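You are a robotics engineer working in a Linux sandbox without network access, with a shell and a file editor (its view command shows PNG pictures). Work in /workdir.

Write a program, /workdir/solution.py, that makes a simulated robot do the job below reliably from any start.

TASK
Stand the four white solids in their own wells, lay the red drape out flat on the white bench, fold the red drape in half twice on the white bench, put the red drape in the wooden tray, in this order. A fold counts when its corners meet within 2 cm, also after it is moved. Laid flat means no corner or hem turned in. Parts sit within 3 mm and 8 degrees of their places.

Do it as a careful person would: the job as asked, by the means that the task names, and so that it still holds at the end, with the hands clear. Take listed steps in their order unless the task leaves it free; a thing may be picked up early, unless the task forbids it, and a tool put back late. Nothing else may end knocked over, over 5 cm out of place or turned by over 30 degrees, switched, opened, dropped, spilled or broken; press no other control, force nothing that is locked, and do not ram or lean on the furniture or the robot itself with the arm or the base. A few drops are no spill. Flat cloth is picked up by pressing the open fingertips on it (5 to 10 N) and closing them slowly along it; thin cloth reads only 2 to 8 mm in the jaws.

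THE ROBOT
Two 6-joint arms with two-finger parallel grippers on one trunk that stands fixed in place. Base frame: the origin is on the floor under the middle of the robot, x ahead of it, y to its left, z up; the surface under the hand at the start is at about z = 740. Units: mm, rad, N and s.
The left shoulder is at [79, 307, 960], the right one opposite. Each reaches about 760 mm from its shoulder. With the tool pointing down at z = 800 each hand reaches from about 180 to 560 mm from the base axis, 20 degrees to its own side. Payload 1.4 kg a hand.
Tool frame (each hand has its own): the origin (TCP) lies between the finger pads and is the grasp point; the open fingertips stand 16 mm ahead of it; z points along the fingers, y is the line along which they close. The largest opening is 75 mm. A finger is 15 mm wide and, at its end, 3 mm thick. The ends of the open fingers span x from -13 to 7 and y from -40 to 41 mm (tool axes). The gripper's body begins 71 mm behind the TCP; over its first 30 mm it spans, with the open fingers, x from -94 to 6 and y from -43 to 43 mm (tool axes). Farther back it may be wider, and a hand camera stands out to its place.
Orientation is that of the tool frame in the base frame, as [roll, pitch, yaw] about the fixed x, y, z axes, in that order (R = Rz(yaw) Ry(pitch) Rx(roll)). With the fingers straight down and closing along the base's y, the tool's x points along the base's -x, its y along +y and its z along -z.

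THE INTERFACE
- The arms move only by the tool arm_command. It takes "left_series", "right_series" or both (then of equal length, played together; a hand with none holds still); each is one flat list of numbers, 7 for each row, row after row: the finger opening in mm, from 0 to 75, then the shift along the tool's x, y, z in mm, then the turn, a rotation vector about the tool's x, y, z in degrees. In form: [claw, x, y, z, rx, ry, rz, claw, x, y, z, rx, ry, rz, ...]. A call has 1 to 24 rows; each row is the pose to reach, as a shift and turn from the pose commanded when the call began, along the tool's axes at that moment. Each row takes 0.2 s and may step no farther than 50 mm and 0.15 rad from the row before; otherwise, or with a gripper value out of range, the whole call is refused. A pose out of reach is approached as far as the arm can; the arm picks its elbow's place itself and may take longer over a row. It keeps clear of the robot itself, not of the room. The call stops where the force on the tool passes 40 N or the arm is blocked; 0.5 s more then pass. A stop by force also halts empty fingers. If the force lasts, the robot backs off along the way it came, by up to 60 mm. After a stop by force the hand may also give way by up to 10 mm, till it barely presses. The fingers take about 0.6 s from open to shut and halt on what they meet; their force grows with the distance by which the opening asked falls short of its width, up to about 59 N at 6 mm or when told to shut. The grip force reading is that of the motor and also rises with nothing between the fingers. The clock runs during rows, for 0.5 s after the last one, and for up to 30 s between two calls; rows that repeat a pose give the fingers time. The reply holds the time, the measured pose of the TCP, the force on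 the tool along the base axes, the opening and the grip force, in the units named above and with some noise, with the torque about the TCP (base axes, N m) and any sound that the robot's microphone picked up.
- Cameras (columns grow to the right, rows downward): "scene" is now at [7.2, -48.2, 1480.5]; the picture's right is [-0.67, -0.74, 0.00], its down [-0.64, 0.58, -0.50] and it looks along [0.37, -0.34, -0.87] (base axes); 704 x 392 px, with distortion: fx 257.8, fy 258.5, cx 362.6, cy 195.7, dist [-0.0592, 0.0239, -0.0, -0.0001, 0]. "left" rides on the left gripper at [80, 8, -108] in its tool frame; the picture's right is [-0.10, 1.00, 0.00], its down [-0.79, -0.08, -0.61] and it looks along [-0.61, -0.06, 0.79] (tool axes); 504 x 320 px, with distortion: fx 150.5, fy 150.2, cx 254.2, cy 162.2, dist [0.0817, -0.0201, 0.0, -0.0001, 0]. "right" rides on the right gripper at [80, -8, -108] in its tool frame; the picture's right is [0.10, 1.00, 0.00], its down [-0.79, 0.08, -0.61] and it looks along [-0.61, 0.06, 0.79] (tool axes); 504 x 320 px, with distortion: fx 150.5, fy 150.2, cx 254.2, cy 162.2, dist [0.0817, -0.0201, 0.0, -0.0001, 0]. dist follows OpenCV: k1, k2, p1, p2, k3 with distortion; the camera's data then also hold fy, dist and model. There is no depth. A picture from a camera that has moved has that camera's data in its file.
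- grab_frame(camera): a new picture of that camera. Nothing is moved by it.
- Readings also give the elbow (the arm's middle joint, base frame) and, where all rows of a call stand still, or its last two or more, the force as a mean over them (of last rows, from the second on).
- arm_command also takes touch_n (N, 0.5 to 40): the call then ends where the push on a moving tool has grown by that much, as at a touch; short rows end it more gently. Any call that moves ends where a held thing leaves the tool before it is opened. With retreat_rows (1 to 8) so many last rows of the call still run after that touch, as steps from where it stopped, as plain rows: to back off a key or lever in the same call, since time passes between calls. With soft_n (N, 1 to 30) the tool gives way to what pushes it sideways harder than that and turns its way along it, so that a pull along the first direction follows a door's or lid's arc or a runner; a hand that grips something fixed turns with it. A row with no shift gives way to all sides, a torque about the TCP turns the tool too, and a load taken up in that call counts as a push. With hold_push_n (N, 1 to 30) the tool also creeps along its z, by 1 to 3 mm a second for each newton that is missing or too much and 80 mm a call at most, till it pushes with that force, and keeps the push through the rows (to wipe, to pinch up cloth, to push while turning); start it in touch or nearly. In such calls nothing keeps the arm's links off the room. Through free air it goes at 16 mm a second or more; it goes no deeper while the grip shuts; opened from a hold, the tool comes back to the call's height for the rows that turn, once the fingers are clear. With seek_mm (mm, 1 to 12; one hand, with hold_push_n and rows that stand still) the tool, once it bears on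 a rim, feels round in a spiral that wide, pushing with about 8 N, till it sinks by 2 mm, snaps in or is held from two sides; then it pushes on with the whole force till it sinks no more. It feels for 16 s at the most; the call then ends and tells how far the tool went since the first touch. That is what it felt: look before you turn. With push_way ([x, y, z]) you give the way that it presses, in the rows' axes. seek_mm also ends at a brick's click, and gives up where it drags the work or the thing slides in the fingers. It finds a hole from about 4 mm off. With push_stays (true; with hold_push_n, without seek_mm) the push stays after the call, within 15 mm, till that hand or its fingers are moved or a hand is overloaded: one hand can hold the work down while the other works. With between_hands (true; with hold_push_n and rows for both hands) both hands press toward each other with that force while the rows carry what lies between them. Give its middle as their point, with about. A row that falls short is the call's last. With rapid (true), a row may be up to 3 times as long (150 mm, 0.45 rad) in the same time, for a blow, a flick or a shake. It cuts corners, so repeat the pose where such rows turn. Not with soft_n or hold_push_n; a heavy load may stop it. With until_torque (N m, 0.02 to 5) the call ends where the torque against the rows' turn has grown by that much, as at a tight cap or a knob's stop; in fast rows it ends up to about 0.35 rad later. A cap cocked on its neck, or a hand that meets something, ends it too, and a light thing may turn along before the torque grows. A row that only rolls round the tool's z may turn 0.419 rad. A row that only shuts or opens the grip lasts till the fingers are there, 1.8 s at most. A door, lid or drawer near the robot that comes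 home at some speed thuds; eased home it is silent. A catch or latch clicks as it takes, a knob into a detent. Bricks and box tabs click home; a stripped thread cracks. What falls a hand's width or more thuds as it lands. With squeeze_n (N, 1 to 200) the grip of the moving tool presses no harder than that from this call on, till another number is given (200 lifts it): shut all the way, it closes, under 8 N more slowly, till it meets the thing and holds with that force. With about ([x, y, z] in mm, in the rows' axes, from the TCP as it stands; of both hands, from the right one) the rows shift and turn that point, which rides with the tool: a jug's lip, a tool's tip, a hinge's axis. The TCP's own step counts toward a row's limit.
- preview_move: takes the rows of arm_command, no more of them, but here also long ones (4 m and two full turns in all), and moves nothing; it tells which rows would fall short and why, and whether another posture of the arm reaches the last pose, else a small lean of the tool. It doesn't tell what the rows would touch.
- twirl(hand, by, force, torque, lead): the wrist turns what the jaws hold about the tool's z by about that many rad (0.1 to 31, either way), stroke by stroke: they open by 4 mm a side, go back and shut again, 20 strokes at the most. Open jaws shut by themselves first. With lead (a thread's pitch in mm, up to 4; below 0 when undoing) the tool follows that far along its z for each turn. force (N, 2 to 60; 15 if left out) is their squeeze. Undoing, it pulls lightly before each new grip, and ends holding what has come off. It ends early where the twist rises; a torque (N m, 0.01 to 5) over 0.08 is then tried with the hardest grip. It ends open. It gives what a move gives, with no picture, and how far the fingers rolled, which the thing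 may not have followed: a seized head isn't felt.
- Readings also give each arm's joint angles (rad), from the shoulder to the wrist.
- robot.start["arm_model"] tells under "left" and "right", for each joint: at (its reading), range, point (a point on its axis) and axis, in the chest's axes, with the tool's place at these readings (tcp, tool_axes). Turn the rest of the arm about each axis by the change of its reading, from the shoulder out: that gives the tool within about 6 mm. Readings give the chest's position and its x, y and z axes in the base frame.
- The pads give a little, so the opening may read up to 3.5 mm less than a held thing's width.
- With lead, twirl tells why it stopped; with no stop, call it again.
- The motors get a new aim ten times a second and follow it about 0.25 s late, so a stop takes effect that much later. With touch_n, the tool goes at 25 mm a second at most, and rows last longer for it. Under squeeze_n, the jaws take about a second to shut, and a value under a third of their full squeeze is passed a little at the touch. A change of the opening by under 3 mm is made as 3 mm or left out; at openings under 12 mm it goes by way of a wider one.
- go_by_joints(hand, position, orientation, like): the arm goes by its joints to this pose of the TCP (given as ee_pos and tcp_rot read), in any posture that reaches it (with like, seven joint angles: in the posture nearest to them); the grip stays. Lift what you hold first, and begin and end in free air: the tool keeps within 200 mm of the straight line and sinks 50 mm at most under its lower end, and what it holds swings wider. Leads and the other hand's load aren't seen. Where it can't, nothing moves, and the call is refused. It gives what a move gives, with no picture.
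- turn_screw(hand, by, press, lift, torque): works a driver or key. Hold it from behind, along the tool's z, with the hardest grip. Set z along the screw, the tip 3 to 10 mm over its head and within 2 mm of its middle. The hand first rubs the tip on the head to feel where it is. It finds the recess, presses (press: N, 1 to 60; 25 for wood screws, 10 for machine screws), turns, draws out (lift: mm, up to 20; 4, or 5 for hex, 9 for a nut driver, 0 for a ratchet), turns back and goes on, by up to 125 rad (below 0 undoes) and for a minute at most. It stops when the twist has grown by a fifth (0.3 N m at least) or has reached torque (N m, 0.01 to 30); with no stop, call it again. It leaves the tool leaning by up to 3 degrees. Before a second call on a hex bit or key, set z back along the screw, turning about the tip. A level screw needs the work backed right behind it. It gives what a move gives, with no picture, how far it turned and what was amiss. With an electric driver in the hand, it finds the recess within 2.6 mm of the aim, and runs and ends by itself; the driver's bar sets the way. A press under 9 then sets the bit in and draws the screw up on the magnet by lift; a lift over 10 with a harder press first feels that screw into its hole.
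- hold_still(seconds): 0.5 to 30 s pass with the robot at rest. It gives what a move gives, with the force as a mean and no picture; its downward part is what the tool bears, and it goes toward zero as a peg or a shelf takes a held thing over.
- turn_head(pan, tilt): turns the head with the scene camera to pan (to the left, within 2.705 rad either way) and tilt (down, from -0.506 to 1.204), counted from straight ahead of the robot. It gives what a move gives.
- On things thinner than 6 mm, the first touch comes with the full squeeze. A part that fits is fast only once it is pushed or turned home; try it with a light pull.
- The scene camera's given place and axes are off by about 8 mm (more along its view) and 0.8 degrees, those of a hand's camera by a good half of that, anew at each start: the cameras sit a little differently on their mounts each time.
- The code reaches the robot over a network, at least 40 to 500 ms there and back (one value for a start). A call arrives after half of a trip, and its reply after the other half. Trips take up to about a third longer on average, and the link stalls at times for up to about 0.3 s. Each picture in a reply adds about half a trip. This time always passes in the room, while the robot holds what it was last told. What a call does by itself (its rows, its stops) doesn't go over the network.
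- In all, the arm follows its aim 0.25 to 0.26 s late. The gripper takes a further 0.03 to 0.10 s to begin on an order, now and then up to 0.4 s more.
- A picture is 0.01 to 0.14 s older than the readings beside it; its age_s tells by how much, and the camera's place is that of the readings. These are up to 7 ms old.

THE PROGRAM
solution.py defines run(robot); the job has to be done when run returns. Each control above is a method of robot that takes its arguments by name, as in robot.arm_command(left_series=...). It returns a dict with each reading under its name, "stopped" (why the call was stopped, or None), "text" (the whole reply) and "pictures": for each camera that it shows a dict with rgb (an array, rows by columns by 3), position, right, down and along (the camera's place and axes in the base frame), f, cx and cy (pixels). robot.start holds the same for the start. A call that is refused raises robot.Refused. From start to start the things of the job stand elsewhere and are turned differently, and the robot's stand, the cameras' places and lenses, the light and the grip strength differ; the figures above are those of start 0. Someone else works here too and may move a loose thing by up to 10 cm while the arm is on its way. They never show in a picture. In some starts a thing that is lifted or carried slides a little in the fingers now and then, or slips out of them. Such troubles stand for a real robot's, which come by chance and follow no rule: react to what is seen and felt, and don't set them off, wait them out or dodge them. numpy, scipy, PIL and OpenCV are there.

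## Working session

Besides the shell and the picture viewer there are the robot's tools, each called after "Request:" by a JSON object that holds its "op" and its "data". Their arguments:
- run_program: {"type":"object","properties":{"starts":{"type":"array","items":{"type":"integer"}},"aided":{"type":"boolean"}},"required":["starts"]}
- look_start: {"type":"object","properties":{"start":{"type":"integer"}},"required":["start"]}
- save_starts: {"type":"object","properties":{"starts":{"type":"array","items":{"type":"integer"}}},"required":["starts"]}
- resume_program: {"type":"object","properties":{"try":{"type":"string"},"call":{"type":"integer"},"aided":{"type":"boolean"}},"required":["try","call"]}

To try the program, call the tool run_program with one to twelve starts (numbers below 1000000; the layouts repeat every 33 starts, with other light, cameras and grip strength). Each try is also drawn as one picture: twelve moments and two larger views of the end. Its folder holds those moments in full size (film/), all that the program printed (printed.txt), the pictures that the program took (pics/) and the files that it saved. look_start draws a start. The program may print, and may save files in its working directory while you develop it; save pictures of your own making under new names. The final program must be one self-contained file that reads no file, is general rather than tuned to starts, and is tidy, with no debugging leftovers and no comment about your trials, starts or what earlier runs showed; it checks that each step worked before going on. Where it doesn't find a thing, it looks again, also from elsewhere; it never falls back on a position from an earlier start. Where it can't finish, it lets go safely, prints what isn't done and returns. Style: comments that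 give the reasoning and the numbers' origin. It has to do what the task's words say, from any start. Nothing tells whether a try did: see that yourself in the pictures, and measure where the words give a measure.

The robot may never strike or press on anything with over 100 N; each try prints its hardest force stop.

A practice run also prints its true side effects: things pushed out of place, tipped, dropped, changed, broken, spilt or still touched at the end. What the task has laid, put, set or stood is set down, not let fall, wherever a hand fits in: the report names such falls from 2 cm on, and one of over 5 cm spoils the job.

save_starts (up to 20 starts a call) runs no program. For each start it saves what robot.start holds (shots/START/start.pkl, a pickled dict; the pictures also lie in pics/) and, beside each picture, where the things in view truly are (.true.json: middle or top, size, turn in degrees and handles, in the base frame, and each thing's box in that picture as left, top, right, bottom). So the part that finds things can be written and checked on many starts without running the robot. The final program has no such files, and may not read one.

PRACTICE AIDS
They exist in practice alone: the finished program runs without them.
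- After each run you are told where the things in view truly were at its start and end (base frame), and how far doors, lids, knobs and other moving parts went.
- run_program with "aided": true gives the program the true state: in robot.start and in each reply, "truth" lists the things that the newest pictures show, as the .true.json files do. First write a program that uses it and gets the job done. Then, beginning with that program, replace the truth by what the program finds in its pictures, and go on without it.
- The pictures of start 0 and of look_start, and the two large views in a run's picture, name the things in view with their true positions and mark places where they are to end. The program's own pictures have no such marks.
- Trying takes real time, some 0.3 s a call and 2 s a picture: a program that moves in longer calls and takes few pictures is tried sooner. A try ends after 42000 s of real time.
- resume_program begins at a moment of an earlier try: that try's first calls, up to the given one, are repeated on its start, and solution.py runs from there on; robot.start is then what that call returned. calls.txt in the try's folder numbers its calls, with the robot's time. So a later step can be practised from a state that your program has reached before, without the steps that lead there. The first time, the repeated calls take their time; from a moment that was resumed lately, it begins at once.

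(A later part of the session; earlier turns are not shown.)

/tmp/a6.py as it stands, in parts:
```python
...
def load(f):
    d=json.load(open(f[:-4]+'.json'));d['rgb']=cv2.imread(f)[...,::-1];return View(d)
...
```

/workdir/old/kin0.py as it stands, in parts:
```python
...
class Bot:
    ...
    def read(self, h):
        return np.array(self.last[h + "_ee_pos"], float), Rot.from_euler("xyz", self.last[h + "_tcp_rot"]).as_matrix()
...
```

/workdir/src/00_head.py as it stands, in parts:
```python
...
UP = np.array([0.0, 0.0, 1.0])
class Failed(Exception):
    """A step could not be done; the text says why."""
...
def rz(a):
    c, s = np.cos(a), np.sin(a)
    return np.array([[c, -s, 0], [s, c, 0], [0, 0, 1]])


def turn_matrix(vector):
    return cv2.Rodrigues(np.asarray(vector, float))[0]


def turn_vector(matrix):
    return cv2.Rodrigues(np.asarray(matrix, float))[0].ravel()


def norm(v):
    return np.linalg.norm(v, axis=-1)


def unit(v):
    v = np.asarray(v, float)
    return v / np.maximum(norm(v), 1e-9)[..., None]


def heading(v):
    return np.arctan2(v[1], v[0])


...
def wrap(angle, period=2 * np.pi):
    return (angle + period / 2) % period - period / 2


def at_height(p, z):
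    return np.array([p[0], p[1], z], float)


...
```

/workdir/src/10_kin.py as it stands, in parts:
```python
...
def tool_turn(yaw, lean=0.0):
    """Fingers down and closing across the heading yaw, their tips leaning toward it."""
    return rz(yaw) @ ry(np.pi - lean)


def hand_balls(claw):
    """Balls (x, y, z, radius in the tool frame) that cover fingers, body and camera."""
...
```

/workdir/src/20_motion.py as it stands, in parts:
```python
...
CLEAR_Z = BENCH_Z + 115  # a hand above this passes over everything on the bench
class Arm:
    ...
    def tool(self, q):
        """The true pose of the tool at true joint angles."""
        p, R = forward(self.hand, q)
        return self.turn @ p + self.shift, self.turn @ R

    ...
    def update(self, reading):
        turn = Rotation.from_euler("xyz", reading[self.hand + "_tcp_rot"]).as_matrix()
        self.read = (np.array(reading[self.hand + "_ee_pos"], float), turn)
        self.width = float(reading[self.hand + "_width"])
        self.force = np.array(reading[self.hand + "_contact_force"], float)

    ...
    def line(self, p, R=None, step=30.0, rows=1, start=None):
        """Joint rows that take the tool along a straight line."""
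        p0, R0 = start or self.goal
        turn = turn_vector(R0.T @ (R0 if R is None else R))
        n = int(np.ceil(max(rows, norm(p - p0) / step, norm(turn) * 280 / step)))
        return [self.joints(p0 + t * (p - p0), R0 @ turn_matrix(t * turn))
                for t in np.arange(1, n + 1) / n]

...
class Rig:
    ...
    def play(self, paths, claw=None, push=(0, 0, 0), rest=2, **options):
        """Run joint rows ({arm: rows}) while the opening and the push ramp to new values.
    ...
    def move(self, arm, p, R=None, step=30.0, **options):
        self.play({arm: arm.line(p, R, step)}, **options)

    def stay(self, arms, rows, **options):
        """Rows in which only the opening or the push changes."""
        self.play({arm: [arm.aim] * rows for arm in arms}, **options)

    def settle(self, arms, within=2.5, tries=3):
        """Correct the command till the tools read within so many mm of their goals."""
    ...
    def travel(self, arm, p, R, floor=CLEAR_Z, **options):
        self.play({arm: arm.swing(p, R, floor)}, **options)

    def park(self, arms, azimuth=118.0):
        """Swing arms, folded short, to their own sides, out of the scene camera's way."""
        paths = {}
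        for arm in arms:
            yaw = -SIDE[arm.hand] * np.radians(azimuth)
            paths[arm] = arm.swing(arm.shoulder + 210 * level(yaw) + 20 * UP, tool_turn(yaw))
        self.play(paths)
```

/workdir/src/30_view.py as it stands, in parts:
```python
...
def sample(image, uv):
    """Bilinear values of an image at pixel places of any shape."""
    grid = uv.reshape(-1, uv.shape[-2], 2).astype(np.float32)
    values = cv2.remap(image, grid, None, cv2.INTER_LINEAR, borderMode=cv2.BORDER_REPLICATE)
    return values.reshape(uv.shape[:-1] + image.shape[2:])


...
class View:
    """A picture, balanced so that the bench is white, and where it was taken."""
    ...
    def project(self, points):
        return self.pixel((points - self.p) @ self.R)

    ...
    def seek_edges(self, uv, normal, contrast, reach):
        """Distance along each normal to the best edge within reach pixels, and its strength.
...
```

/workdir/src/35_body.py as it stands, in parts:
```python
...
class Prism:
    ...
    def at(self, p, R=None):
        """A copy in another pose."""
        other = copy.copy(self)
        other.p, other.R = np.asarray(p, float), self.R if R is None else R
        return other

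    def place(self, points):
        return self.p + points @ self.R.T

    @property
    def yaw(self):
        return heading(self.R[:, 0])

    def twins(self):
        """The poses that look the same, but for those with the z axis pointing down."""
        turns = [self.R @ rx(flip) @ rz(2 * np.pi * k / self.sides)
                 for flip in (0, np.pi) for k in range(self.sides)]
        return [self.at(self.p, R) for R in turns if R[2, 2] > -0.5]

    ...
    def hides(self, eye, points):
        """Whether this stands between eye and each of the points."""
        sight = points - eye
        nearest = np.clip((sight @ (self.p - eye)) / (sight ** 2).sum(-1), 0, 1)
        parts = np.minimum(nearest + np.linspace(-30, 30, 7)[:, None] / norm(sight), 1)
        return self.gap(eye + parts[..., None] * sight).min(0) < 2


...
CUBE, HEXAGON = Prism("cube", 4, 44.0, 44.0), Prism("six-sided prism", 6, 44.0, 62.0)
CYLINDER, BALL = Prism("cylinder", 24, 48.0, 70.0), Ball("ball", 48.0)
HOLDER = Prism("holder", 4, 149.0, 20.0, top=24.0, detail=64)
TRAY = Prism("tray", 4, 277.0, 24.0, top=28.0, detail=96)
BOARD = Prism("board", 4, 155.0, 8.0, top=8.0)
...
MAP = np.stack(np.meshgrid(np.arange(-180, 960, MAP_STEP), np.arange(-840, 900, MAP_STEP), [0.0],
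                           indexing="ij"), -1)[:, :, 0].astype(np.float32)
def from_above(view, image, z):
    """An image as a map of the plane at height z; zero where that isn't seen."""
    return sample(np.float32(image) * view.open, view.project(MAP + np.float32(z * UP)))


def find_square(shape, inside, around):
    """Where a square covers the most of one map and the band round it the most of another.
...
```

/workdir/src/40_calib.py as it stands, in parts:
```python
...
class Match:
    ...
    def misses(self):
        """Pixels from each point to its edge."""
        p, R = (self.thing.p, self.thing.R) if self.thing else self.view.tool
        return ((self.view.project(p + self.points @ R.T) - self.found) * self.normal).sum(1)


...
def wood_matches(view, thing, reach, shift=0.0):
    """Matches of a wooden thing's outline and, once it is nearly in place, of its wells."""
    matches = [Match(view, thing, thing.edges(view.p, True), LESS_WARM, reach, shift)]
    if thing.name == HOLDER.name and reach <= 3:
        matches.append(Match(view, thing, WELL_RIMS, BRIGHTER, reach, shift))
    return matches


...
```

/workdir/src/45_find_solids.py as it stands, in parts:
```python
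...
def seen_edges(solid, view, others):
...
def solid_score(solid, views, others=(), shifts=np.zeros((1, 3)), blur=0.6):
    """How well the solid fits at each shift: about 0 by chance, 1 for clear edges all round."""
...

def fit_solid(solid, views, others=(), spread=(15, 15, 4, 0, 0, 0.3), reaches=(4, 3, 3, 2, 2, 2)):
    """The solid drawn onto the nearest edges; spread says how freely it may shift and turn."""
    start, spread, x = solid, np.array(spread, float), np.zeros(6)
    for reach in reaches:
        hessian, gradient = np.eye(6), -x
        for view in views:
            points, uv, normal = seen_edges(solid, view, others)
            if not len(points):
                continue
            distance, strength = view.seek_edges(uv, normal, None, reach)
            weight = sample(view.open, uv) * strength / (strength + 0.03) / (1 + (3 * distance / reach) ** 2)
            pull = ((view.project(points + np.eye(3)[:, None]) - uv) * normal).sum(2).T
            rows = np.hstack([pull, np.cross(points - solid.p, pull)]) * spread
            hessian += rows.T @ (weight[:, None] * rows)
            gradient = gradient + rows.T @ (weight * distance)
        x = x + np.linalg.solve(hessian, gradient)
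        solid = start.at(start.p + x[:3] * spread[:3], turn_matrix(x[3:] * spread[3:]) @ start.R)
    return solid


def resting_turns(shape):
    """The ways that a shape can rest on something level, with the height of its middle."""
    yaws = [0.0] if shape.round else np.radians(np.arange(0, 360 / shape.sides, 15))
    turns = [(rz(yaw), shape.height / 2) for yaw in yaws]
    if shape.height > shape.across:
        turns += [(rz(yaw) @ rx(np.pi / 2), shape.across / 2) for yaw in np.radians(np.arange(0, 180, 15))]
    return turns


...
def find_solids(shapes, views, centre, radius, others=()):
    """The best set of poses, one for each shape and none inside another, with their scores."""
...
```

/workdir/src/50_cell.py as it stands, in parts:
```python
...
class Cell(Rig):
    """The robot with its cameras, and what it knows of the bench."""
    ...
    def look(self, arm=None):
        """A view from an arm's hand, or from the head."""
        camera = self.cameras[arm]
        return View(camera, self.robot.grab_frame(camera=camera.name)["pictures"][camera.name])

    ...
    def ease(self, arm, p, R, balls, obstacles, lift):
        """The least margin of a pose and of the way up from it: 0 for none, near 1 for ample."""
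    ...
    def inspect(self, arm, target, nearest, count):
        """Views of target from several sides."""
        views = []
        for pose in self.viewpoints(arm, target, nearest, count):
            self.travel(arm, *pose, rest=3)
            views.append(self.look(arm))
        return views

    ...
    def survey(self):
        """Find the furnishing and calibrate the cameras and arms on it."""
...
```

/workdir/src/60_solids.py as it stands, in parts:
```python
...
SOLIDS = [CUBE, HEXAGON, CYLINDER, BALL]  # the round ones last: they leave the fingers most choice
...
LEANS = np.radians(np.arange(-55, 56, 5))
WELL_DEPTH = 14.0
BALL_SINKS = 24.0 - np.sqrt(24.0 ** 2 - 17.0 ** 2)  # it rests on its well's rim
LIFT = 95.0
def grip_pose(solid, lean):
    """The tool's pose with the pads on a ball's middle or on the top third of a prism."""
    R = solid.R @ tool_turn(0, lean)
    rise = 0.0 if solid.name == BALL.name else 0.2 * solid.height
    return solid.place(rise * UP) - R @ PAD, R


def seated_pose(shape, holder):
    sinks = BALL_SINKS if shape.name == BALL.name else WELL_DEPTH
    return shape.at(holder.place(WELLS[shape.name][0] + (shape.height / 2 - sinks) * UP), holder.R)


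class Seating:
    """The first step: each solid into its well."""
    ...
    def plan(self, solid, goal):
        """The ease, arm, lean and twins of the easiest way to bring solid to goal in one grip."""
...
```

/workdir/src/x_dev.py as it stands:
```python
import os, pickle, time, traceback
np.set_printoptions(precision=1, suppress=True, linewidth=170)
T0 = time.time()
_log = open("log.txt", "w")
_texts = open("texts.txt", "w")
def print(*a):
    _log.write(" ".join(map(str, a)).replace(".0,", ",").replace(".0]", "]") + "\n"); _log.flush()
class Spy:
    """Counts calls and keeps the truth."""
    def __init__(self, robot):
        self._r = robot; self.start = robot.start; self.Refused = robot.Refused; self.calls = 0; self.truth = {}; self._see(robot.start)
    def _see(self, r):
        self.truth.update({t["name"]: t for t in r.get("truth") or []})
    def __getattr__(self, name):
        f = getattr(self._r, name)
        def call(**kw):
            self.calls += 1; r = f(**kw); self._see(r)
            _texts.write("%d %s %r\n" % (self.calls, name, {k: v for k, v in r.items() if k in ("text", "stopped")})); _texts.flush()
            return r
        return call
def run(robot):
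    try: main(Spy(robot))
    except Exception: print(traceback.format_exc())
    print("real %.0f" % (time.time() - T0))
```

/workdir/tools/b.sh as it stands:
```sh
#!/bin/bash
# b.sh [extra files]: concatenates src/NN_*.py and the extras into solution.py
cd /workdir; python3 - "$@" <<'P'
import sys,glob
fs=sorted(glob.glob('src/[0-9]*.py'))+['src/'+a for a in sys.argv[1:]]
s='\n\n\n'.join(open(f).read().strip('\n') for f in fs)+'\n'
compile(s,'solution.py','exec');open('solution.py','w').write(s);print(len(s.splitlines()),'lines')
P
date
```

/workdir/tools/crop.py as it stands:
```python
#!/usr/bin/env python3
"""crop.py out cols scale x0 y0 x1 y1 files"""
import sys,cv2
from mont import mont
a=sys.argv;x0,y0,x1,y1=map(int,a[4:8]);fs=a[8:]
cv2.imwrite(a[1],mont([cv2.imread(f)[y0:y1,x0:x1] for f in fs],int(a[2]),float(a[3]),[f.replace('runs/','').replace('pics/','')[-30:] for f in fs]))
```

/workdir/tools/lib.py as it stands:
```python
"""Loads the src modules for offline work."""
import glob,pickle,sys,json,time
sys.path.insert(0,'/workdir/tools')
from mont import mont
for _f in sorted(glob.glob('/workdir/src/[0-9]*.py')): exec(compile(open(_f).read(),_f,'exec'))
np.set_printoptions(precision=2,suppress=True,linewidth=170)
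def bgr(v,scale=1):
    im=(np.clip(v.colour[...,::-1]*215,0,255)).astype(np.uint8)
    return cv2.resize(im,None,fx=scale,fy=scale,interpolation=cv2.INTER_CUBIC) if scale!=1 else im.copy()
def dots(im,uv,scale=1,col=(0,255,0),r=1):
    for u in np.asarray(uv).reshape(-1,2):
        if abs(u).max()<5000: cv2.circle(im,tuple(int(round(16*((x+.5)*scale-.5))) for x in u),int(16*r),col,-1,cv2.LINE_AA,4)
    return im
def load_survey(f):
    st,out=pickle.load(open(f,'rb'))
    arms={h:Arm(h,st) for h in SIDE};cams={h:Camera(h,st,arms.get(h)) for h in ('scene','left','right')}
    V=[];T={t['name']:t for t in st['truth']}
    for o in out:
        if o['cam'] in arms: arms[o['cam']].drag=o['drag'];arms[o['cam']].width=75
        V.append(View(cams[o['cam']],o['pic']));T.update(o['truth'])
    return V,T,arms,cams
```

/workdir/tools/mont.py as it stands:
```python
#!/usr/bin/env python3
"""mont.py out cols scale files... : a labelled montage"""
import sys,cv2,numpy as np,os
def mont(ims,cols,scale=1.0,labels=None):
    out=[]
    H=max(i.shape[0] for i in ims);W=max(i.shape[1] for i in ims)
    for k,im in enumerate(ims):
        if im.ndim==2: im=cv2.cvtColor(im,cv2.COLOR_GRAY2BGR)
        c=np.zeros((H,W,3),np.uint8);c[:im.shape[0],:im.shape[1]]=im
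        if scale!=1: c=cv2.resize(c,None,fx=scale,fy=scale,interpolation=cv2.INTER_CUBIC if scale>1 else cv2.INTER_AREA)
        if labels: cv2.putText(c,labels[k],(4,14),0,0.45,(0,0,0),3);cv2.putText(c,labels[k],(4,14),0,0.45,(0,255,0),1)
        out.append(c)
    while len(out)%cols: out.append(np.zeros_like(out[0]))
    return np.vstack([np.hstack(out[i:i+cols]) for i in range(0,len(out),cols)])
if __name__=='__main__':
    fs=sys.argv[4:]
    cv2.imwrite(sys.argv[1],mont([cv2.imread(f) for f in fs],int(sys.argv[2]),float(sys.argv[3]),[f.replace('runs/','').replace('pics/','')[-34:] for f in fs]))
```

```bash
cd /workdir && python3 - <<'E'
p='src/45_find_solids.py'; s=open(p).read()
a=s.index("def fit_solid"); b=s.index("def resting_turns")
s=s[:a]+'''def any_edges(solid, view, others, reach):
    """A solid's edge points, their normals in a view, the way to the nearest edges, and weights."""
    points, uv, normal = seen_edges(solid, view, others)
    if len(points):
        distance, strength = view.seek_edges(uv, normal, None, reach)
        yield points, normal, distance, sample(view.open, uv) * strength / (strength + 0.03)


def wood_edges(thing, view, others, reach):
    """Like any_edges, but for the holder or the tray."""
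    for match in wood_matches(view, thing, reach):
        points, free = thing.place(match.points), np.ones(len(match.points), bool)
        for other in others:
            free &= ~other.hides(view.p, points)
        yield points, match.normal, -match.misses(), 1.0 * free


def fit_solid(solid, views, others=(), spread=(15, 15, 4, 0, 0, 0.3), reaches=(4, 3, 3, 2, 2, 2),
              axes=np.eye(3), edges=any_edges):
    """The solid drawn onto the nearest edges; spread says how freely it may shift and turn in axes."""
    start, freedom, x = solid, np.kron(np.eye(2), axes) * spread, np.zeros(6)
    for reach in reaches:
        hessian, gradient = np.eye(6), -x
        for view in views:
            for points, normal, distance, weight in edges(solid, view, others, reach):
                weight = weight / (1 + (3 * distance / reach) ** 2)
                pull = (view.project(points + np.eye(3)[:, None]) - view.project(points)) * normal
                rows = np.hstack([pull.sum(2).T, np.cross(points - solid.p, pull.sum(2).T)]) @ freedom
                hessian += rows.T @ (weight[:, None] * rows)
                gradient = gradient + rows.T @ (weight * distance)
        x = x + np.linalg.solve(hessian, gradient)
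        shift, turn = np.split(freedom @ x, 2)
        solid = start.at(start.p + shift, turn_matrix(turn) @ start.R)
    return solid


def refind_wood(thing, view, others=()):
    """The holder or the tray as a view shows it, also if it was moved; None if it isn't seen."""
    def fitted(guess):
        fit = fit_solid(guess, [view], others, (15, 15, 2, 0.005, 0.005, 0.2), (7, 5, 4, 3, 2, 2),
                        edges=wood_edges)
        _, _, distance, weight = next(wood_edges(fit, view, others, 2))
        return weight @ (abs(distance) < 1) / fit.edges(view.p, True).shape[1], fit

    share, fit = fitted(thing)
    if share < 0.45:
        wood, bare = (from_above(view, mask, thing.p[2]) for mask in (view.wood, view.white))
        wood[norm(MAP + thing.p * UP - thing.p) > thing.across * 0.7 + 120] = 0
        found = find_square(thing, wood - bare / 4, -wood)[0]
        found = found.at(found.p, rz(thing.yaw + wrap(found.yaw - thing.yaw, np.pi / 2)))
        share, fit = max((share, fit), fitted(found), key=first)
    print("   refind", thing.name, "%.2f" % share, fit.p - thing.p)
    return fit if share > 0.25 else None


'''+s[b:]
open(p,'w').write(s)

p='src/35_body.py'; s=open(p).read()
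s=s.replace('''    @property
    def yaw(self):''','''    def within(self, p, R):
        """This pose counted in a frame; carried_by undoes it."""
        return self.at((self.p - p) @ R, R.T @ self.R)

    def carried_by(self, p, R):
        return self.at(p + R @ self.p, R @ self.R)

    def carrier(self, goal):
        """The pose of the frame that carries this to goal."""
        R = goal.R @ self.R.T
        return goal.p - R @ self.p, R

    def raised(self, height):
        return self.at(self.p + height * UP)

    @property
    def yaw(self):''')
open(p,'w').write(s)
E
cat >> src/60_solids.py <<'E'

    def take(self, arm, solid, lean):
        """Look at a solid again on the way down, grip it and lift it; gives its pose in the hand."""
        cell, others, views = self.cell, self.others(solid), []
        cell.travel(arm, *grip_pose(solid.raised(LIFT), lean), claw=solid.across + 22, rest=3)
        for height in (35, 10):
            views.append(cell.look(arm))
            old = solid
            solid = fit_solid(solid, views, others, (5, 5, 1.5, 0, 0, 0.04))
            score = solid_score(solid, views[-1:], others)[0]
            print("   look", solid.name, "%.2f" % score, solid.p - old.p)
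            if score < 0.2:
                raise Failed(f"the {solid.name} is not where it was seen")
            cell.move(arm, *grip_pose(solid.raised(height), lean), step=12, rest=3)
        cell.settle([arm])
        cell.move(arm, *grip_pose(solid, lean), step=4, rest=1)
        cell.stay([arm], 4, claw=0.0)
        if not -5 < arm.width - solid.across < 1.5:
            raise Failed(f"the fingers read {arm.width:.0f} mm on the {solid.name}")
        held = solid.within(*arm.pose)
        cell.move(arm, *grip_pose(solid.raised(LIFT), lean), step=15, rest=0)
        # The pads have centred it and squared it up.
        return held.at(held.p * [1, 0, 1], tool_turn(0, lean).T)

    def in_hand(self, held, view):
        """The held solid's pose as the hand's camera shows it: it can slide and turn along the pads."""
        fit = fit_solid(held.carried_by(*view.tool), [view], (), (5, 0.3, 5, 0, 0.1, 0),
                        (7, 5, 4, 3, 2, 2), view.tool[1])
        new = fit.within(*view.tool)
        print("   held %.2f" % solid_score(fit, [view])[0], new.p - held.p, np.degrees(turn_vector(new.R @ held.R.T))[1].round(1))
        return new

    def insert(self, arm, held, goal):
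        """Dip a corner of the foot into the well, slide it to the well's corner and stand it up.

        The well's walls then guide the soft wrist, which can't be aimed to the 1 mm they leave.
        """
        cell, twin = self.cell, self.cell.holder.R.T @ goal.R
        obstacles, balls = cell.obstacles(but=held), hand_balls(held.across)
        ways = [corner * [1, 1, 0] for corner in held.corners[:held.sides]]

        def tipped(way, beyond, height, tilt):
            R = turn_matrix(np.radians(tilt) * np.cross(UP, unit(goal.R @ way))) @ goal.R
            foot = way - held.height / 2 * UP
            corner = goal.place(foot + beyond * unit(way)) + (WELL_DEPTH + height) * UP
            return held.carrier(goal.at(corner - R @ foot, R))

        cell.travel(arm, *held.carrier(goal.raised(LIFT)), CLEAR_Z + 10, rest=3)
        for height in (WELL_DEPTH + 25, None):
            view = cell.look(arm)
            held = self.in_hand(held, view)
            holder = refind_wood(cell.holder, view, [held.carried_by(*view.tool), *self.others(held)])
            if not holder or norm(holder.p - cell.holder.p) > 15:
                raise Failed("the holder is not where it was")
            goal = seated_pose(held, holder)
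            goal = goal.at(goal.p, goal.R @ twin)
            if height:
                cell.move(arm, *held.carrier(goal.raised(height)), step=15, rest=3)
        if held.name != BALL.name:
            way = max(ways, key=lambda way: cell.ease(arm, *tipped(way, 0, 0, 12), balls, obstacles, 0))
            cell.move(arm, *tipped(way, -9, 9, 12), step=12)
            cell.settle([arm])
            for stage in ((-7, -5, 12), (9, -9, 12), (7, -WELL_DEPTH - 2, 0)):
                cell.play({arm: arm.line(*tipped(way, *stage), step=8, rows=5)}, rest=0)
                s = held.carried_by(*arm.pose); print("    ", (s.place(way - held.height / 2 * UP) - goal.place(way - held.height / 2 * UP)) @ rz(heading(goal.R @ way)), np.degrees(turn_vector(s.R @ goal.R.T)), arm.force)
        else:
            cell.move(arm, *held.carrier(goal.raised(12)), step=6)
            cell.settle([arm])
        cell.play({arm: arm.line(*held.carrier(goal), rows=4)}, push=-2 * UP)
        s = held.carried_by(*arm.pose); print("   down", s.p - goal.p, np.degrees(turn_vector(s.R @ goal.R.T)), arm.force)
        self.let_go(arm, held)
        return goal

    def let_go(self, arm, held):
        """Ease the push, open a little and rise from where the hand truly is."""
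        cell, (p, R) = self.cell, arm.pose
        arm.trim = np.zeros(6)
        cell.move(arm, p, R, rest=1)
        cell.stay([arm], 3, claw=held.across + 14, rest=1)
        cell.move(arm, p + LIFT * UP, step=12, rest=3)
E
cat > src/x_run.py <<'E'
def main(robot):
    c = Cell(robot); V = c.survey(); T = robot.truth
    W = c.inspect(c.left, at_height(c.board.p, 775), 260, 4)
    best, opts = find_solids(SOLIDS, W, c.board.p, 190)
    for (sc, b), o in zip(best, opts):
        t = T["white " + b.name]; print(b.name, "%.2f/%.2f" % (sc, max([0] + [x for x, y in o if norm(y.p - b.p) > 25])), b.p - t["centre"], np.degrees(np.arccos(b.R[2, 2])).round(), t["tilt"])
        c.solids[b.name] = b
    S = Seating(c)
    for sh in SOLIDS:
        e, arm, lean, start, end = S.plan(c.solids[sh.name], seated_pose(sh, c.holder))
        print(sh.name, "%.2f" % e, arm.hand, np.degrees(lean).round(), "call", robot.calls)
        if e < 0.1: continue
        c.park([a for a in c.arms if a is not arm])
        held = S.take(arm, start, lean)
        c.solids[sh.name] = S.insert(arm, held, end)
        c.look(arm); t = T["white " + sh.name]; h = T["wooden holder"]
        print("  => ", (np.array(t["centre"]) - h["centre"]) @ rz(np.radians(h["yaw"])), t["tilt"], t["foot_top_z"], h["centre"], h["yaw"])
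E
tools/b.sh x_dev.py x_run.py
```

```text
1316 lines
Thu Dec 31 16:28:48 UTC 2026
```

Request:
{"op": "run_program", "data": {"starts": [21,1], "aided": true}}

```text
start 21: the program ran to its end; ended at 287 s after 156 calls; force stops 0; side effects: none; picture: runs/021_start21/film.png
truly, at the start (base frame, mm): wooden holder middle [526.0, 472.0, 752.0], turned -5.0 degrees; white cube middle [250.0, 425.0, 770.0], turned -76.0 degrees; white cylinder middle [328.0, 444.0, 783.0], turned -76.0 degrees; white six-sided prism middle [300.0, 514.0, 779.0], turned -121.0 degrees; white ball middle [230.0, 506.0, 774.0], turned -76.0 degrees; red drape middle [376.0, 95.0, 760.0], its own corners [[393.0, 128.0, 741.0], [284.0, 193.0, 741.0], [386.0, 21.0, 741.0], [491.0, 45.0, 741.0]], 23% lying open; white bench top [496.0, 140.0, 740.0], turned 90.0 degrees; drape tray top [385.0, -135.0, 745.0], turned -86.0 degrees; parts board middle [279.0, 475.0, 747.0], turned -76.0 degrees; wooden tray middle [385.0, -135.0, 754.0], turned -86.0 degrees
truly, at the end (base frame, mm): wooden holder middle [526.0, 472.0, 752.0], turned -5.0 degrees; white cube middle [485.0, 437.0, 770.0], turned -5.0 degrees; white cylinder middle [491.0, 513.0, 783.0], turned -75.0 degrees; white six-sided prism middle [679.0, 518.0, 762.0], turned -96.0 degrees; white ball middle [561.0, 431.0, 781.0], turned 164.0 degrees; red drape middle [376.0, 95.0, 760.0], its own corners [[393.0, 128.0, 741.0], [284.0, 193.0, 741.0], [386.0, 21.0, 741.0], [491.0, 45.0, 741.0]], 23% lying open; white bench top [496.0, 140.0, 740.0], turned 90.0 degrees; drape tray top [385.0, -135.0, 745.0], turned -86.0 degrees; parts board middle [279.0, 475.0, 747.0], turned -76.0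 degrees

start 1: the program ran to its end; ended at 245 s after 136 calls; force stops 0; side effects: solids ball is still touched; picture: runs/021_start1/film.png
truly, at the start (base frame, mm): wooden holder middle [511.0, 524.0, 752.0], turned 50.0 degrees; white cube middle [234.0, 455.0, 770.0], turned -93.0 degrees; white cylinder middle [388.0, 456.0, 764.0], turned -86.0 degrees; white six-sided prism middle [321.0, 588.0, 776.0], turned -102.0 degrees; white ball middle [238.0, 539.0, 774.0], turned -93.0 degrees; red drape middle [443.0, 166.0, 758.0], its own corners [[483.0, 195.0, 740.0], [377.0, 268.0, 745.0], [440.0, 133.0, 741.0], [558.0, 116.0, 741.0]], 23% lying open; drape tray top [326.0, -211.0, 745.0], turned -95.0 degrees; parts board middle [276.0, 494.0, 747.0], turned -93.0 degrees; wooden tray middle [326.0, -211.0, 754.0], turned -95.0 degrees
truly, at the end (base frame, mm): wooden holder middle [508.0, 525.0, 752.0], turned 49.0 degrees; white cube middle [511.0, 479.0, 786.0], turned -131.0 degrees; white cylinder middle [454.0, 521.0, 783.0], turned 82.0 degrees; white six-sided prism middle [504.0, 579.0, 779.0], turned -131.0 degrees; white ball middle [557.0, 529.0, 813.0], turned -107.0 degrees; red drape middle [443.0, 166.0, 758.0], its own corners [[483.0, 195.0, 740.0], [377.0, 268.0, 745.0], [440.0, 133.0, 741.0], [558.0, 116.0, 741.0]], 23% lying open; drape tray top [326.0, -211.0, 745.0], turned -95.0 degrees; parts board middle [275.0, 495.0, 747.0], turned -93.0 degrees
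```

```bash
cd /workdir && cat runs/021*/log.txt
```

```text
cube 0.74/0.35 [-1.8  3.3  1.6] 0.0 0
six-sided prism 0.52/0.48 [-1.6  2.8  1.3] 13.0 14
cylinder 0.68/0.41 [-3.3  4.3 -0.1] 90.0 90
ball 0.46/0.36 [ 0.5  2.9 -2. ] 0.0 0
cube 0.53 left 10.0 call 42
   look cube 0.83 [-0.3  0.2 -0.9]
   look cube 0.71 [ 0.3  0.7 -1.2]
   held 0.36 [-1.6  0.   2.5] 0.8
   refind holder 0.50 [-1.3  0.1  0.5]
   held 0.46 [-0.3 -0.   0.2] 0.4
   refind holder 0.50 [-0.9 -0.6  1. ]
     [-8.7  1.4  7.2] [-12.1  -0.8  -0.2] [2.6 0.4 1.4]
     [ 6.6 -1.7 10.4] [-12.1  -1.3  -0.3] [-10.7  -5.7  -0.2]
     [ 7.4 -1.5 11.8] [ 0.1 -0.8 -0.1] [7.4 3.1 2.2]
   down [ 0.7  6.6 11.5] [ 1.4 -0.3  0.3] [7.3 4.1 2.3]
  =>  [-34.1 -32.5  34. ] 0 [764, 808] [511, 524, 752] 50.0
six-sided prism 0.97 left 25.0 call 69
   look six-sided prism 0.63 [ 0.7  2.1 -0.8]
   look six-sided prism 0.71 [ 0.5  0.5 -0.3]
   held 0.37 [-0.1 -0.1  0.4] 2.1
   refind holder 0.38 [-1.8  2.9  1.2]
   held 0.38 [-1.1 -0.1  1. ] -0.5
   refind holder 0.33 [-1.6  2.6  1.3]
     [-9.3  1.7 10.3] [-11.7  -4.    0. ] [0.7 0.2 4.2]
     [-1.2 -1.4  4.5] [-12.5  -4.7  -0.7] [-7.4 -7.7  0.3]
     [ 0.3 -1.6 -3.1] [-1.2 -0.6 -0.6] [ 7.4  4.5 -1.3]
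   down [ 0.8 -0.7 -2.8] [-0.4 -0.5 -0.2] [ 8.6  5.1 -0.6]
  =>  [37.5 39.3 27. ] 0 [748, 810] [511, 524, 752] 50.0
cylinder 0.86 left -50.0 call 95
   look cylinder 0.52 [ 2.4  0.7 -0.5]
   look cylinder 0.54 [ 2.3  0.2 -0.4]
   held 0.65 [-1.4  0.   2.1] -0.6
   refind holder 0.38 [-0.9 -0.4  0.9]
   held 0.83 [ 0.9 -0.1  4. ] 5.9
   refind holder 0.42 [-0.9  0.5  1.1]
     [-10.1  -3.1   3.5] [7.5 9.9 0.2] [-0.5  1.1  2.1]
     [ 4.9 -1.5 -1.5] [ 7.9 10.   0.3] [-1.1  0.2  1.9]
     [ 6.4 -0.7 -5.8] [0.4 0.3 0. ] [-0.2 -1.6  2.2]
   down [ 2.  -2.9 -1.9] [ 0.4  0.3 -0.7] [ 0.9 -2.5 -1.5]
  =>  [-38.4  38.1  31. ] 180 [748, 818] [508, 525, 752] 49.0
ball 0.39 left 0.0 call 121
   look ball 0.91 [-0.9  2.1 -0.4]
   look ball 0.72 [0.1 0.2 1. ]
   held 0.17 [ 0.8 -0.  -0.6] -0.0
   refind holder 0.33 [-2.9  3.6  2.3]
   held -0.22 [ 0.3 -0.  -0.2] -0.0
   refind holder 0.16 [-2.2  2.3  1.7]
Traceback (most recent call last):
  File "solution.py", line 1295, in run
    try: main(Spy(robot))
         ~~~~^^^^^^^^^^^^
  File "solution.py", line 1314, in main
    c.solids[sh.name] = S.insert(arm, held, end)
                        ~~~~~~~~^^^^^^^^^^^^^^^^
  File "solution.py", line 1245, in insert
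    raise Failed("the holder is not where it was")
<run_path>.Failed: the holder is not where it was

real 220
cube 0.72/0.33 [ 0.4  4.1 -2.2] 0.0 0
six-sided prism 0.51/0.44 [-0.3  1.8 -0.6] 0.0 0
cylinder 0.63/0.34 [-0.3  3.5 -1.9] 0.0 0
ball 0.60/0.28 [-0.2  3.3  0.3] 0.0 0
cube 0.67 left 0.0 call 51
   look cube 0.87 [-0.8 -1.1 -0.5]
   look cube 0.80 [-0.  -0.3 -0.7]
   held 0.65 [-2.4  0.   1.6] 2.8
   refind holder 0.53 [-2.4 -1.5 -0.8]
   held 0.39 [ 1.7  0.  -3.6] -1.0
   refind holder 0.60 [-0.1 -0.8 -0.6]
     [-7.6 -1.2  8.9] [9. 8. 0.] [1.1 1.1 3.6]
     [ 0.2 -1.4  5.5] [9.6 9.  0.1] [-12.8  -0.1   1.4]
     [ 2.3 -0.2 -1.1] [0.7 0.6 0.3] [ 9.   3.3 -1. ]
   down [ 0.8 -1.3 -1. ] [ 0.3 -0.3  0.4] [9.1 1.3 0. ]
  =>  [-37.8 -38.4  18. ] 0 [748, 792] [526, 472, 752] -5.0
six-sided prism 0.94 left 30.0 call 77
   look six-sided prism 0.80 [ 1.1  2.3 -0.4]
   look six-sided prism 0.63 [ 0.6 -0.  -0.5]
   held 0.20 [2.6 0.  1.3] 12.5
   refind holder 0.50 [ 1.2  2.1 -0.1]
   held 0.22 [ 0.4  0.  -0.3] 0.6
   refind holder 0.36 [1.4 0.6 1.2]
     [-5.9  1.9 13.5] [ 1.4 11.5  0.2] [-1.8  0.3  3.5]
     [14.3  6.1 14.1] [ 1.8 10.5  0.4] [-10.3  -4.9   1.6]
     [15.1  6.5 20.1] [ 1.  -1.8  0.1] [4.7 3.  1. ]
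   down [13.6  4.8 19.1] [ 1.5 -3.6 -0.4] [5.4 1.8 0.5]
  =>  [148.4  59.2  10. ] 90 [729, 795] [526, 472, 752] -5.0
cylinder 0.99 left 15.0 call 105
   look cylinder 0.71 [ 1.8  2.  -0.4]
   look cylinder 0.74 [ 0.7 -0.1 -0.8]
   held 0.40 [-0.7 -0.   0.7] 0.9
   refind holder 0.68 [ 0.2  0.9 -1.2]
   held 0.52 [-0.1  0.   0.1] 0.0
   refind holder 0.53 [-0.1  1.9 -0.6]
     [-9.6 -0.8  7.5] [ 3.9 11.6  0.1] [-0.7  0.4  1.1]
     [ 1.7 -0.6  5.6] [ 4.2 12.2  0.5] [-12.3  -4.9  -1.1]
     [ 2.3 -0.9 -3. ] [0.2 1.  0.7] [ 8.   3.3 -1.9]
   down [ 1.7 -1.7 -2.5] [-0.  -0.3  0.5] [ 9.6  4.  -0.7]
  =>  [-38.4  37.8  31. ] 0 [748, 818] [526, 472, 752] -5.0
ball 0.52 left 0.0 call 131
   look ball 0.92 [-2.4  0.7 -0.8]
   look ball 0.86 [ 0.6  0.3 -0.8]
   held 0.44 [-0.8 -0.   0.3] 0.0
   refind holder 0.39 [-0.8  0.5  0.1]
   held 0.51 [ 0.1  0.  -0.3] -0.0
   refind holder 0.30 [-0.6  0.6 -0.3]
   down [-1.  -0.4 -0. ] [-0.1  0.   0. ] [1.8 0.  5.3]
  =>  [ 38.4 -37.8  29. ] 9 [752, 810] [526, 472, 752] -5.0
real 253
```

```bash
cd /workdir && ls runs/021_start21/pics/*.png | tail -20 | xargs -n1 basename | tr '\n' ' '; F=$(ls runs/021_start21/pics/*.png | tail -20); G=$(ls runs/021_start1/pics/*.png | tail -19); python3 tools/crop.py v/a.png 5 1.5 150 30 370 230 $F && python3 tools/crop.py v/b.png 5 1.5 150 30 370 230 $G
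```

```text
068_left.png 071_left.png 082_left.png 084_left.png 096_left.png 099_left.png 102_left.png 112_left.png 114_left.png 128_left.png 132_left.png 134_left.png 142_left.png 144_left.png 158_left.png 161_left.png 163_left.png 173_left.png 175_left.png 186_left.png 
```

View /workdir/v/a.png

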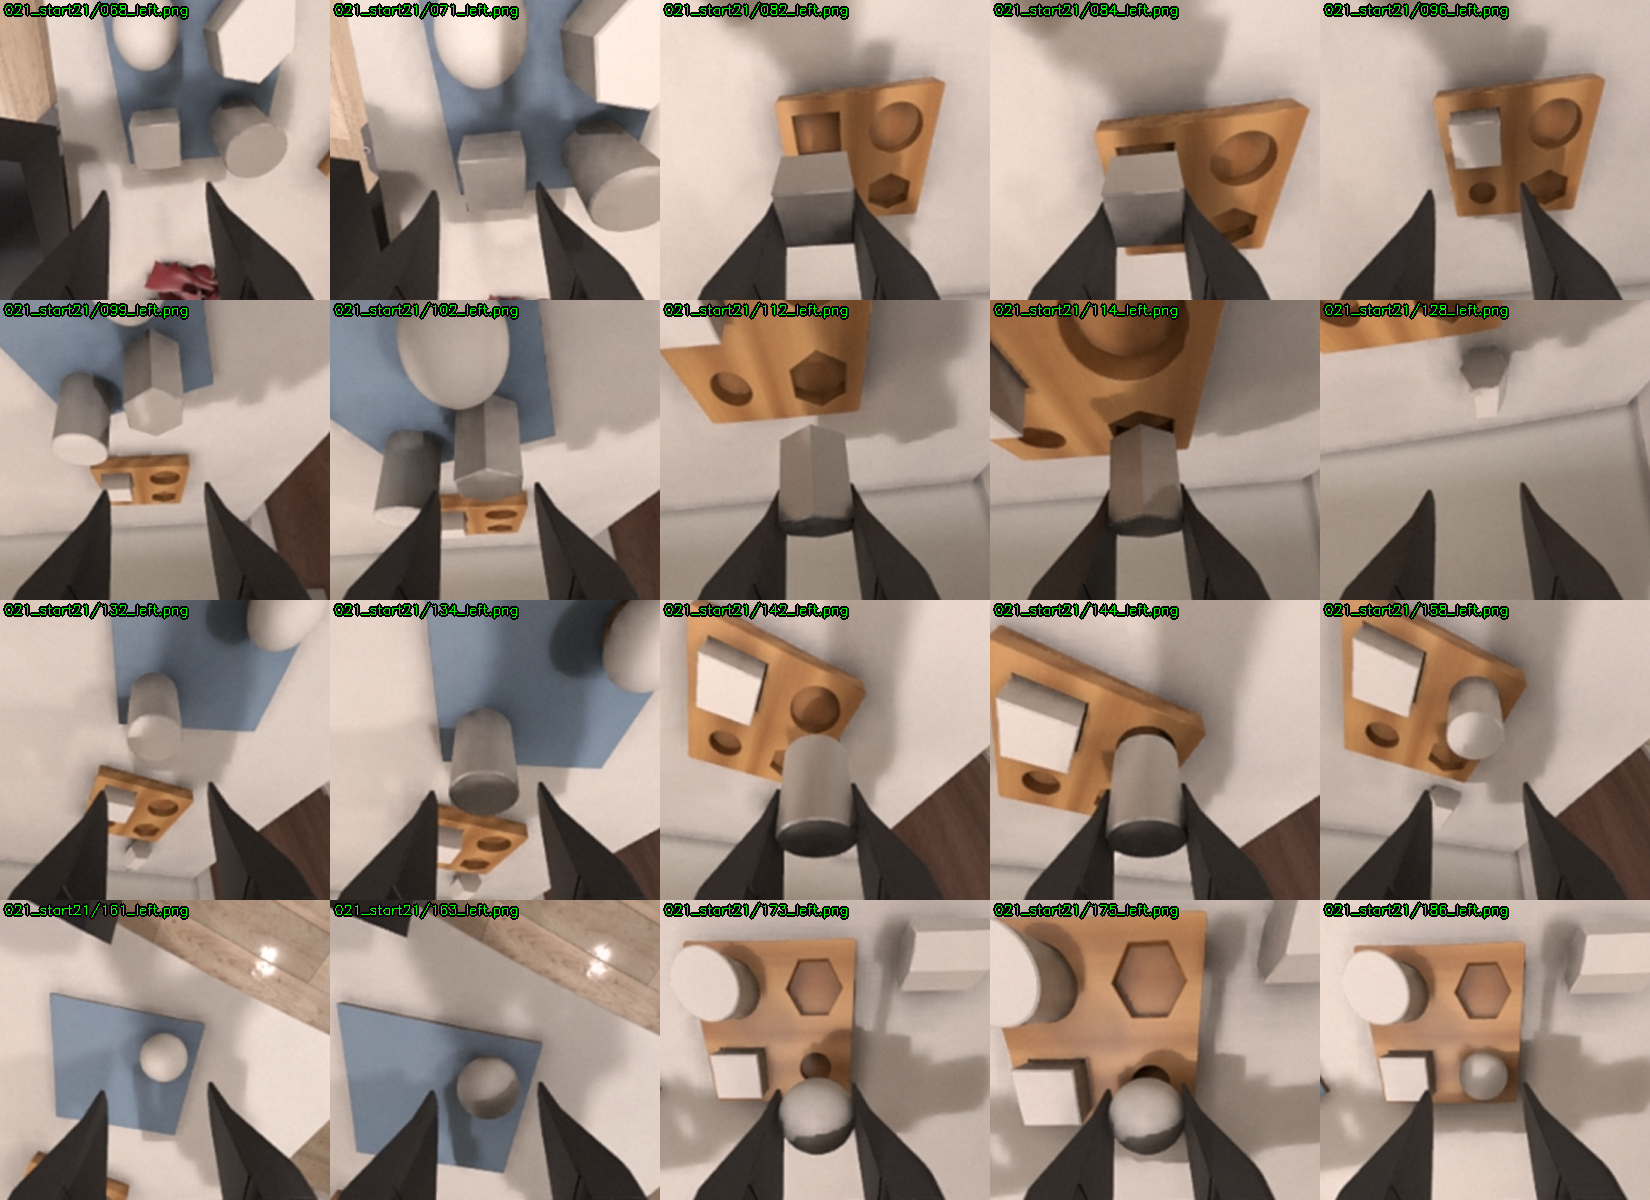

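```bash
cd /workdir
python3 - <<'E'
p='src/x_dev.py'; s=open(p).read()
s=s.replace("self.truth = {}; self._see","self.truth = TRUTH; SPY.append(self); self._see")
s=s.replace("class Spy:",'''TRUTH, SPY = {}, []
START = int(os.getcwd().split("start")[-1].split("_")[0]) if "start" in os.getcwd() else -1
def show(view, things, tag, points=(), scale=2):
    im = cv2.resize(np.clip(view.colour[..., ::-1] * 215, 0, 255).astype(np.uint8), None, fx=scale, fy=scale, interpolation=cv2.INTER_CUBIC)
    sets = [t.place(t.edges(view.p)[0]) for t in things if t] + [np.reshape(p, (-1, 3)) for p in points]
    for P, col in zip(sets, itertools.cycle([(0, 255, 0), (255, 0, 0), (0, 255, 255), (255, 0, 255), (255, 255, 0)])):
        for u in view.project(P):
            if abs(u).max() < 5000: cv2.circle(im, tuple(int(round(16 * ((x + .5) * scale - .5))) for x in u), 16 if len(P) > 8 else 40, col, -1, cv2.LINE_AA, 4)
    name = "dbg_%03d_%s" % (SPY[0].calls, tag); cv2.imwrite(name + ".jpg", im)
    v = copy.copy(view); v.evidence = {}; v.colour = v.colour.astype(np.float16); v.grey = None
    pickle.dump((v, things, points, dict(TRUTH)), open(name + ".pkl", "wb")) if False else None
    pickle.dump(dict(view={k: x for k, x in v.__dict__.items() if k != "camera"}, things=[(t.name, t.p, t.R) for t in things if t], points=points, truth=dict(TRUTH)), open(name + ".pkl", "wb"))
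def miss(solid):
    t = next((t for n, t in TRUTH.items() if n.endswith(solid.name) and "centre" in t), None)
    return t and "vs truth %s tilt %.0f/%d" % (solid.p - t["centre"], np.degrees(np.arccos(min(1, solid.R[2, 2]))), t["tilt"])
class Spy:''')
s=s.replace('''    pickle.dump((v, things, points, dict(TRUTH)), open(name + ".pkl", "wb")) if False else None
''','')
open(p,'w').write(s)

p='tools/b.sh'; s=open(p).read()
s=s.replace("compile(s,","if len(sys.argv)==1: s=''.join(l for l in s.splitlines(True) if not l.rstrip().endswith('# dev'))\ncompile(s,")
open(p,'w').write(s)

p='tools/lib.py'; s=open(p).read()
s+='''
SHAPES={s.name:s for s in (CUBE,HEXAGON,CYLINDER,BALL,HOLDER,TRAY,BOARD)}
def show(*a,**k): pass
def miss(*a): return ''
def load_dbg(f):
    d=pickle.load(open(f,'rb')); v=View.__new__(View); v.__dict__.update(d['view']); v.colour=v.colour.astype(np.float32); v.grey=v.colour.mean(2)
    return v,[SHAPES[n].at(p,R) for n,p,R in d['things'] if n in SHAPES],d['points'],d['truth']
'''
open(p,'w').write(s)

p='src/45_find_solids.py'; s=open(p).read()
s=s.replace('''fit.p - thing.p)
''','''miss(fit))  # dev
''')
open(p,'w').write(s)

p='src/60_solids.py'; s=open(p).read()
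s=s.replace("WELL_DEPTH = 14.0","WELL_DEPTH = 16.0")
s=s.replace("            old = solid\n","")
s=s.replace('''"%.2f" % score, solid.p - old.p)''','''"%.2f" % score, miss(solid))  # dev''')
s=s.replace('''[1].round(1))
''','''[1].round(1), miss(fit)); show(view, [fit, held.carried_by(*view.tool)], "held")  # dev
''')
s=s.replace('''            for stage in ((-7, -5, 12), (9, -9, 12), (7, -WELL_DEPTH - 2, 0)):
                cell.play({arm: arm.line(*tipped(way, *stage), step=8, rows=5)}, rest=0)
''','''            for *stage, lean_on in ((-8, -5, 12, 0), (5, -9, 12, 1), (3, -WELL_DEPTH, 0, 1)):
                cell.play({arm: arm.line(*tipped(way, *stage), step=8, rows=5)}, rest=0,
                          push=lean_on * unit(goal.R @ way) - 1.5 * UP)
''')
s=s.replace("arm.force)\n","arm.force)  # dev\n")
open(p,'w').write(s)
E
tools/b.sh x_dev.py x_run.py
```

```text
1330 lines
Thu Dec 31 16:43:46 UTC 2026
```

Request:
{"op": "run_program", "data": {"starts": [21,1,2], "aided": true}}

```text
start 21: the program ran to its end; ended at 284 s after 154 calls; force stops 0; side effects: none; picture: runs/022_start21/film.png
truly, at the start (base frame, mm): wooden holder middle [526.0, 472.0, 752.0], turned -5.0 degrees; white cube middle [250.0, 425.0, 770.0], turned -76.0 degrees; white cylinder middle [328.0, 444.0, 783.0], turned -76.0 degrees; white six-sided prism middle [300.0, 514.0, 779.0], turned -121.0 degrees; white ball middle [230.0, 506.0, 774.0], turned -76.0 degrees; red drape middle [376.0, 95.0, 760.0], its own corners [[393.0, 128.0, 741.0], [284.0, 193.0, 741.0], [386.0, 21.0, 741.0], [491.0, 45.0, 741.0]], 23% lying open; white bench top [496.0, 140.0, 740.0], turned 90.0 degrees; drape tray top [385.0, -135.0, 745.0], turned -86.0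 degrees; parts board middle [279.0, 475.0, 747.0], turned -76.0 degrees; wooden tray middle [385.0, -135.0, 754.0], turned -86.0 degrees
truly, at the end (base frame, mm): wooden holder middle [526.0, 472.0, 752.0], turned -5.0 degrees; white cube middle [484.0, 437.0, 770.0], turned -5.0 degrees; white cylinder middle [491.0, 513.0, 783.0], turned -76.0 degrees; white six-sided prism middle [567.0, 506.0, 779.0], turned -124.0 degrees; white ball middle [560.0, 431.0, 781.0], turned 165.0 degrees; red drape middle [376.0, 95.0, 760.0], its own corners [[393.0, 128.0, 741.0], [284.0, 193.0, 741.0], [386.0, 21.0, 741.0], [491.0, 45.0, 741.0]], 23% lying open; white bench top [496.0, 140.0, 740.0], turned 90.0 degrees; drape tray top [385.0, -135.0, 745.0], turned -86.0 degrees; parts board middle [279.0, 476.0, 747.0], turned -76.0 degrees

start 1: the program ran to its end; ended at 245 s after 135 calls; force stops 0; side effects: solids ball is still touched; picture: runs/022_start1/film.png
truly, at the start (base frame, mm): wooden holder middle [511.0, 524.0, 752.0], turned 50.0 degrees; white cube middle [234.0, 455.0, 770.0], turned -93.0 degrees; white cylinder middle [388.0, 456.0, 764.0], turned -86.0 degrees; white six-sided prism middle [321.0, 588.0, 776.0], turned -102.0 degrees; white ball middle [238.0, 539.0, 774.0], turned -93.0 degrees; red drape middle [443.0, 166.0, 758.0], its own corners [[483.0, 195.0, 740.0], [377.0, 268.0, 745.0], [440.0, 133.0, 741.0], [558.0, 116.0, 741.0]], 23% lying open; drape tray top [326.0, -211.0, 745.0], turned -95.0 degrees; parts board middle [276.0, 494.0, 747.0], turned -93.0 degrees; wooden tray middle [326.0, -211.0, 754.0], turned -95.0 degrees
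truly, at the end (base frame, mm): wooden holder middle [510.0, 524.0, 752.0], turned 50.0 degrees; white cube middle [515.0, 472.0, 770.0], turned -40.0 degrees; white cylinder middle [457.0, 519.0, 783.0], turned 82.0 degrees; white six-sided prism middle [505.0, 579.0, 779.0], turned -129.0 degrees; white ball middle [558.0, 529.0, 813.0], turned -106.0 degrees; red drape middle [443.0, 166.0, 758.0], its own corners [[483.0, 195.0, 740.0], [377.0, 268.0, 745.0], [440.0, 133.0, 741.0], [558.0, 116.0, 741.0]], 23% lying open; drape tray top [326.0, -211.0, 745.0], turned -95.0 degrees; parts board middle [276.0, 494.0, 747.0], turned -93.0 degrees

start 2: the program ran to its end; ended at 104 s after 49 calls; force stops 0; side effects: none; picture: runs/022_start2/film.png
truly, at the start (base frame, mm): wooden holder middle [477.0, 643.0, 752.0], turned 172.0 degrees; white cube middle [232.0, 491.0, 770.0], turned -103.0 degrees; white cylinder middle [347.0, 537.0, 780.0], turned -168.0 degrees; white six-sided prism middle [307.0, 627.0, 776.0], turned 104.0 degrees; white ball middle [220.0, 584.0, 774.0], turned -98.0 degrees; red drape middle [452.0, 211.0, 764.0], its own corners [[482.0, 237.0, 741.0], [381.0, 309.0, 741.0], [442.0, 174.0, 742.0], [541.0, 133.0, 741.0]], 22% lying open; white bench top [496.0, 240.0, 740.0], turned 90.0 degrees; drape tray top [363.0, -4.0, 745.0], turned -81.0 degrees; wooden tray middle [363.0, -4.0, 754.0], turned -81.0 degrees; parts board middle [254.0, 537.0, 747.0], turned -98.0 degrees
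truly, at the end (base frame, mm): wooden holder middle [477.0, 643.0, 752.0], turned 172.0 degrees; white cube middle [232.0, 491.0, 770.0], turned -103.0 degrees; white cylinder middle [347.0, 537.0, 780.0], turned -168.0 degrees; white six-sided prism middle [314.0, 698.0, 771.0], turned 105.0 degrees; white ball middle [220.0, 584.0, 774.0], turned -98.0 degrees; red drape middle [452.0, 211.0, 764.0], its own corners [[482.0, 237.0, 741.0], [381.0, 309.0, 741.0], [442.0, 174.0, 742.0], [541.0, 133.0, 741.0]], 22% lying open; white bench top [496.0, 240.0, 740.0], turned 90.0 degrees; drape tray top [363.0, -4.0, 745.0], turned -81.0 degrees; parts board middle [254.0, 537.0, 747.0], turned -98.0 degrees
```

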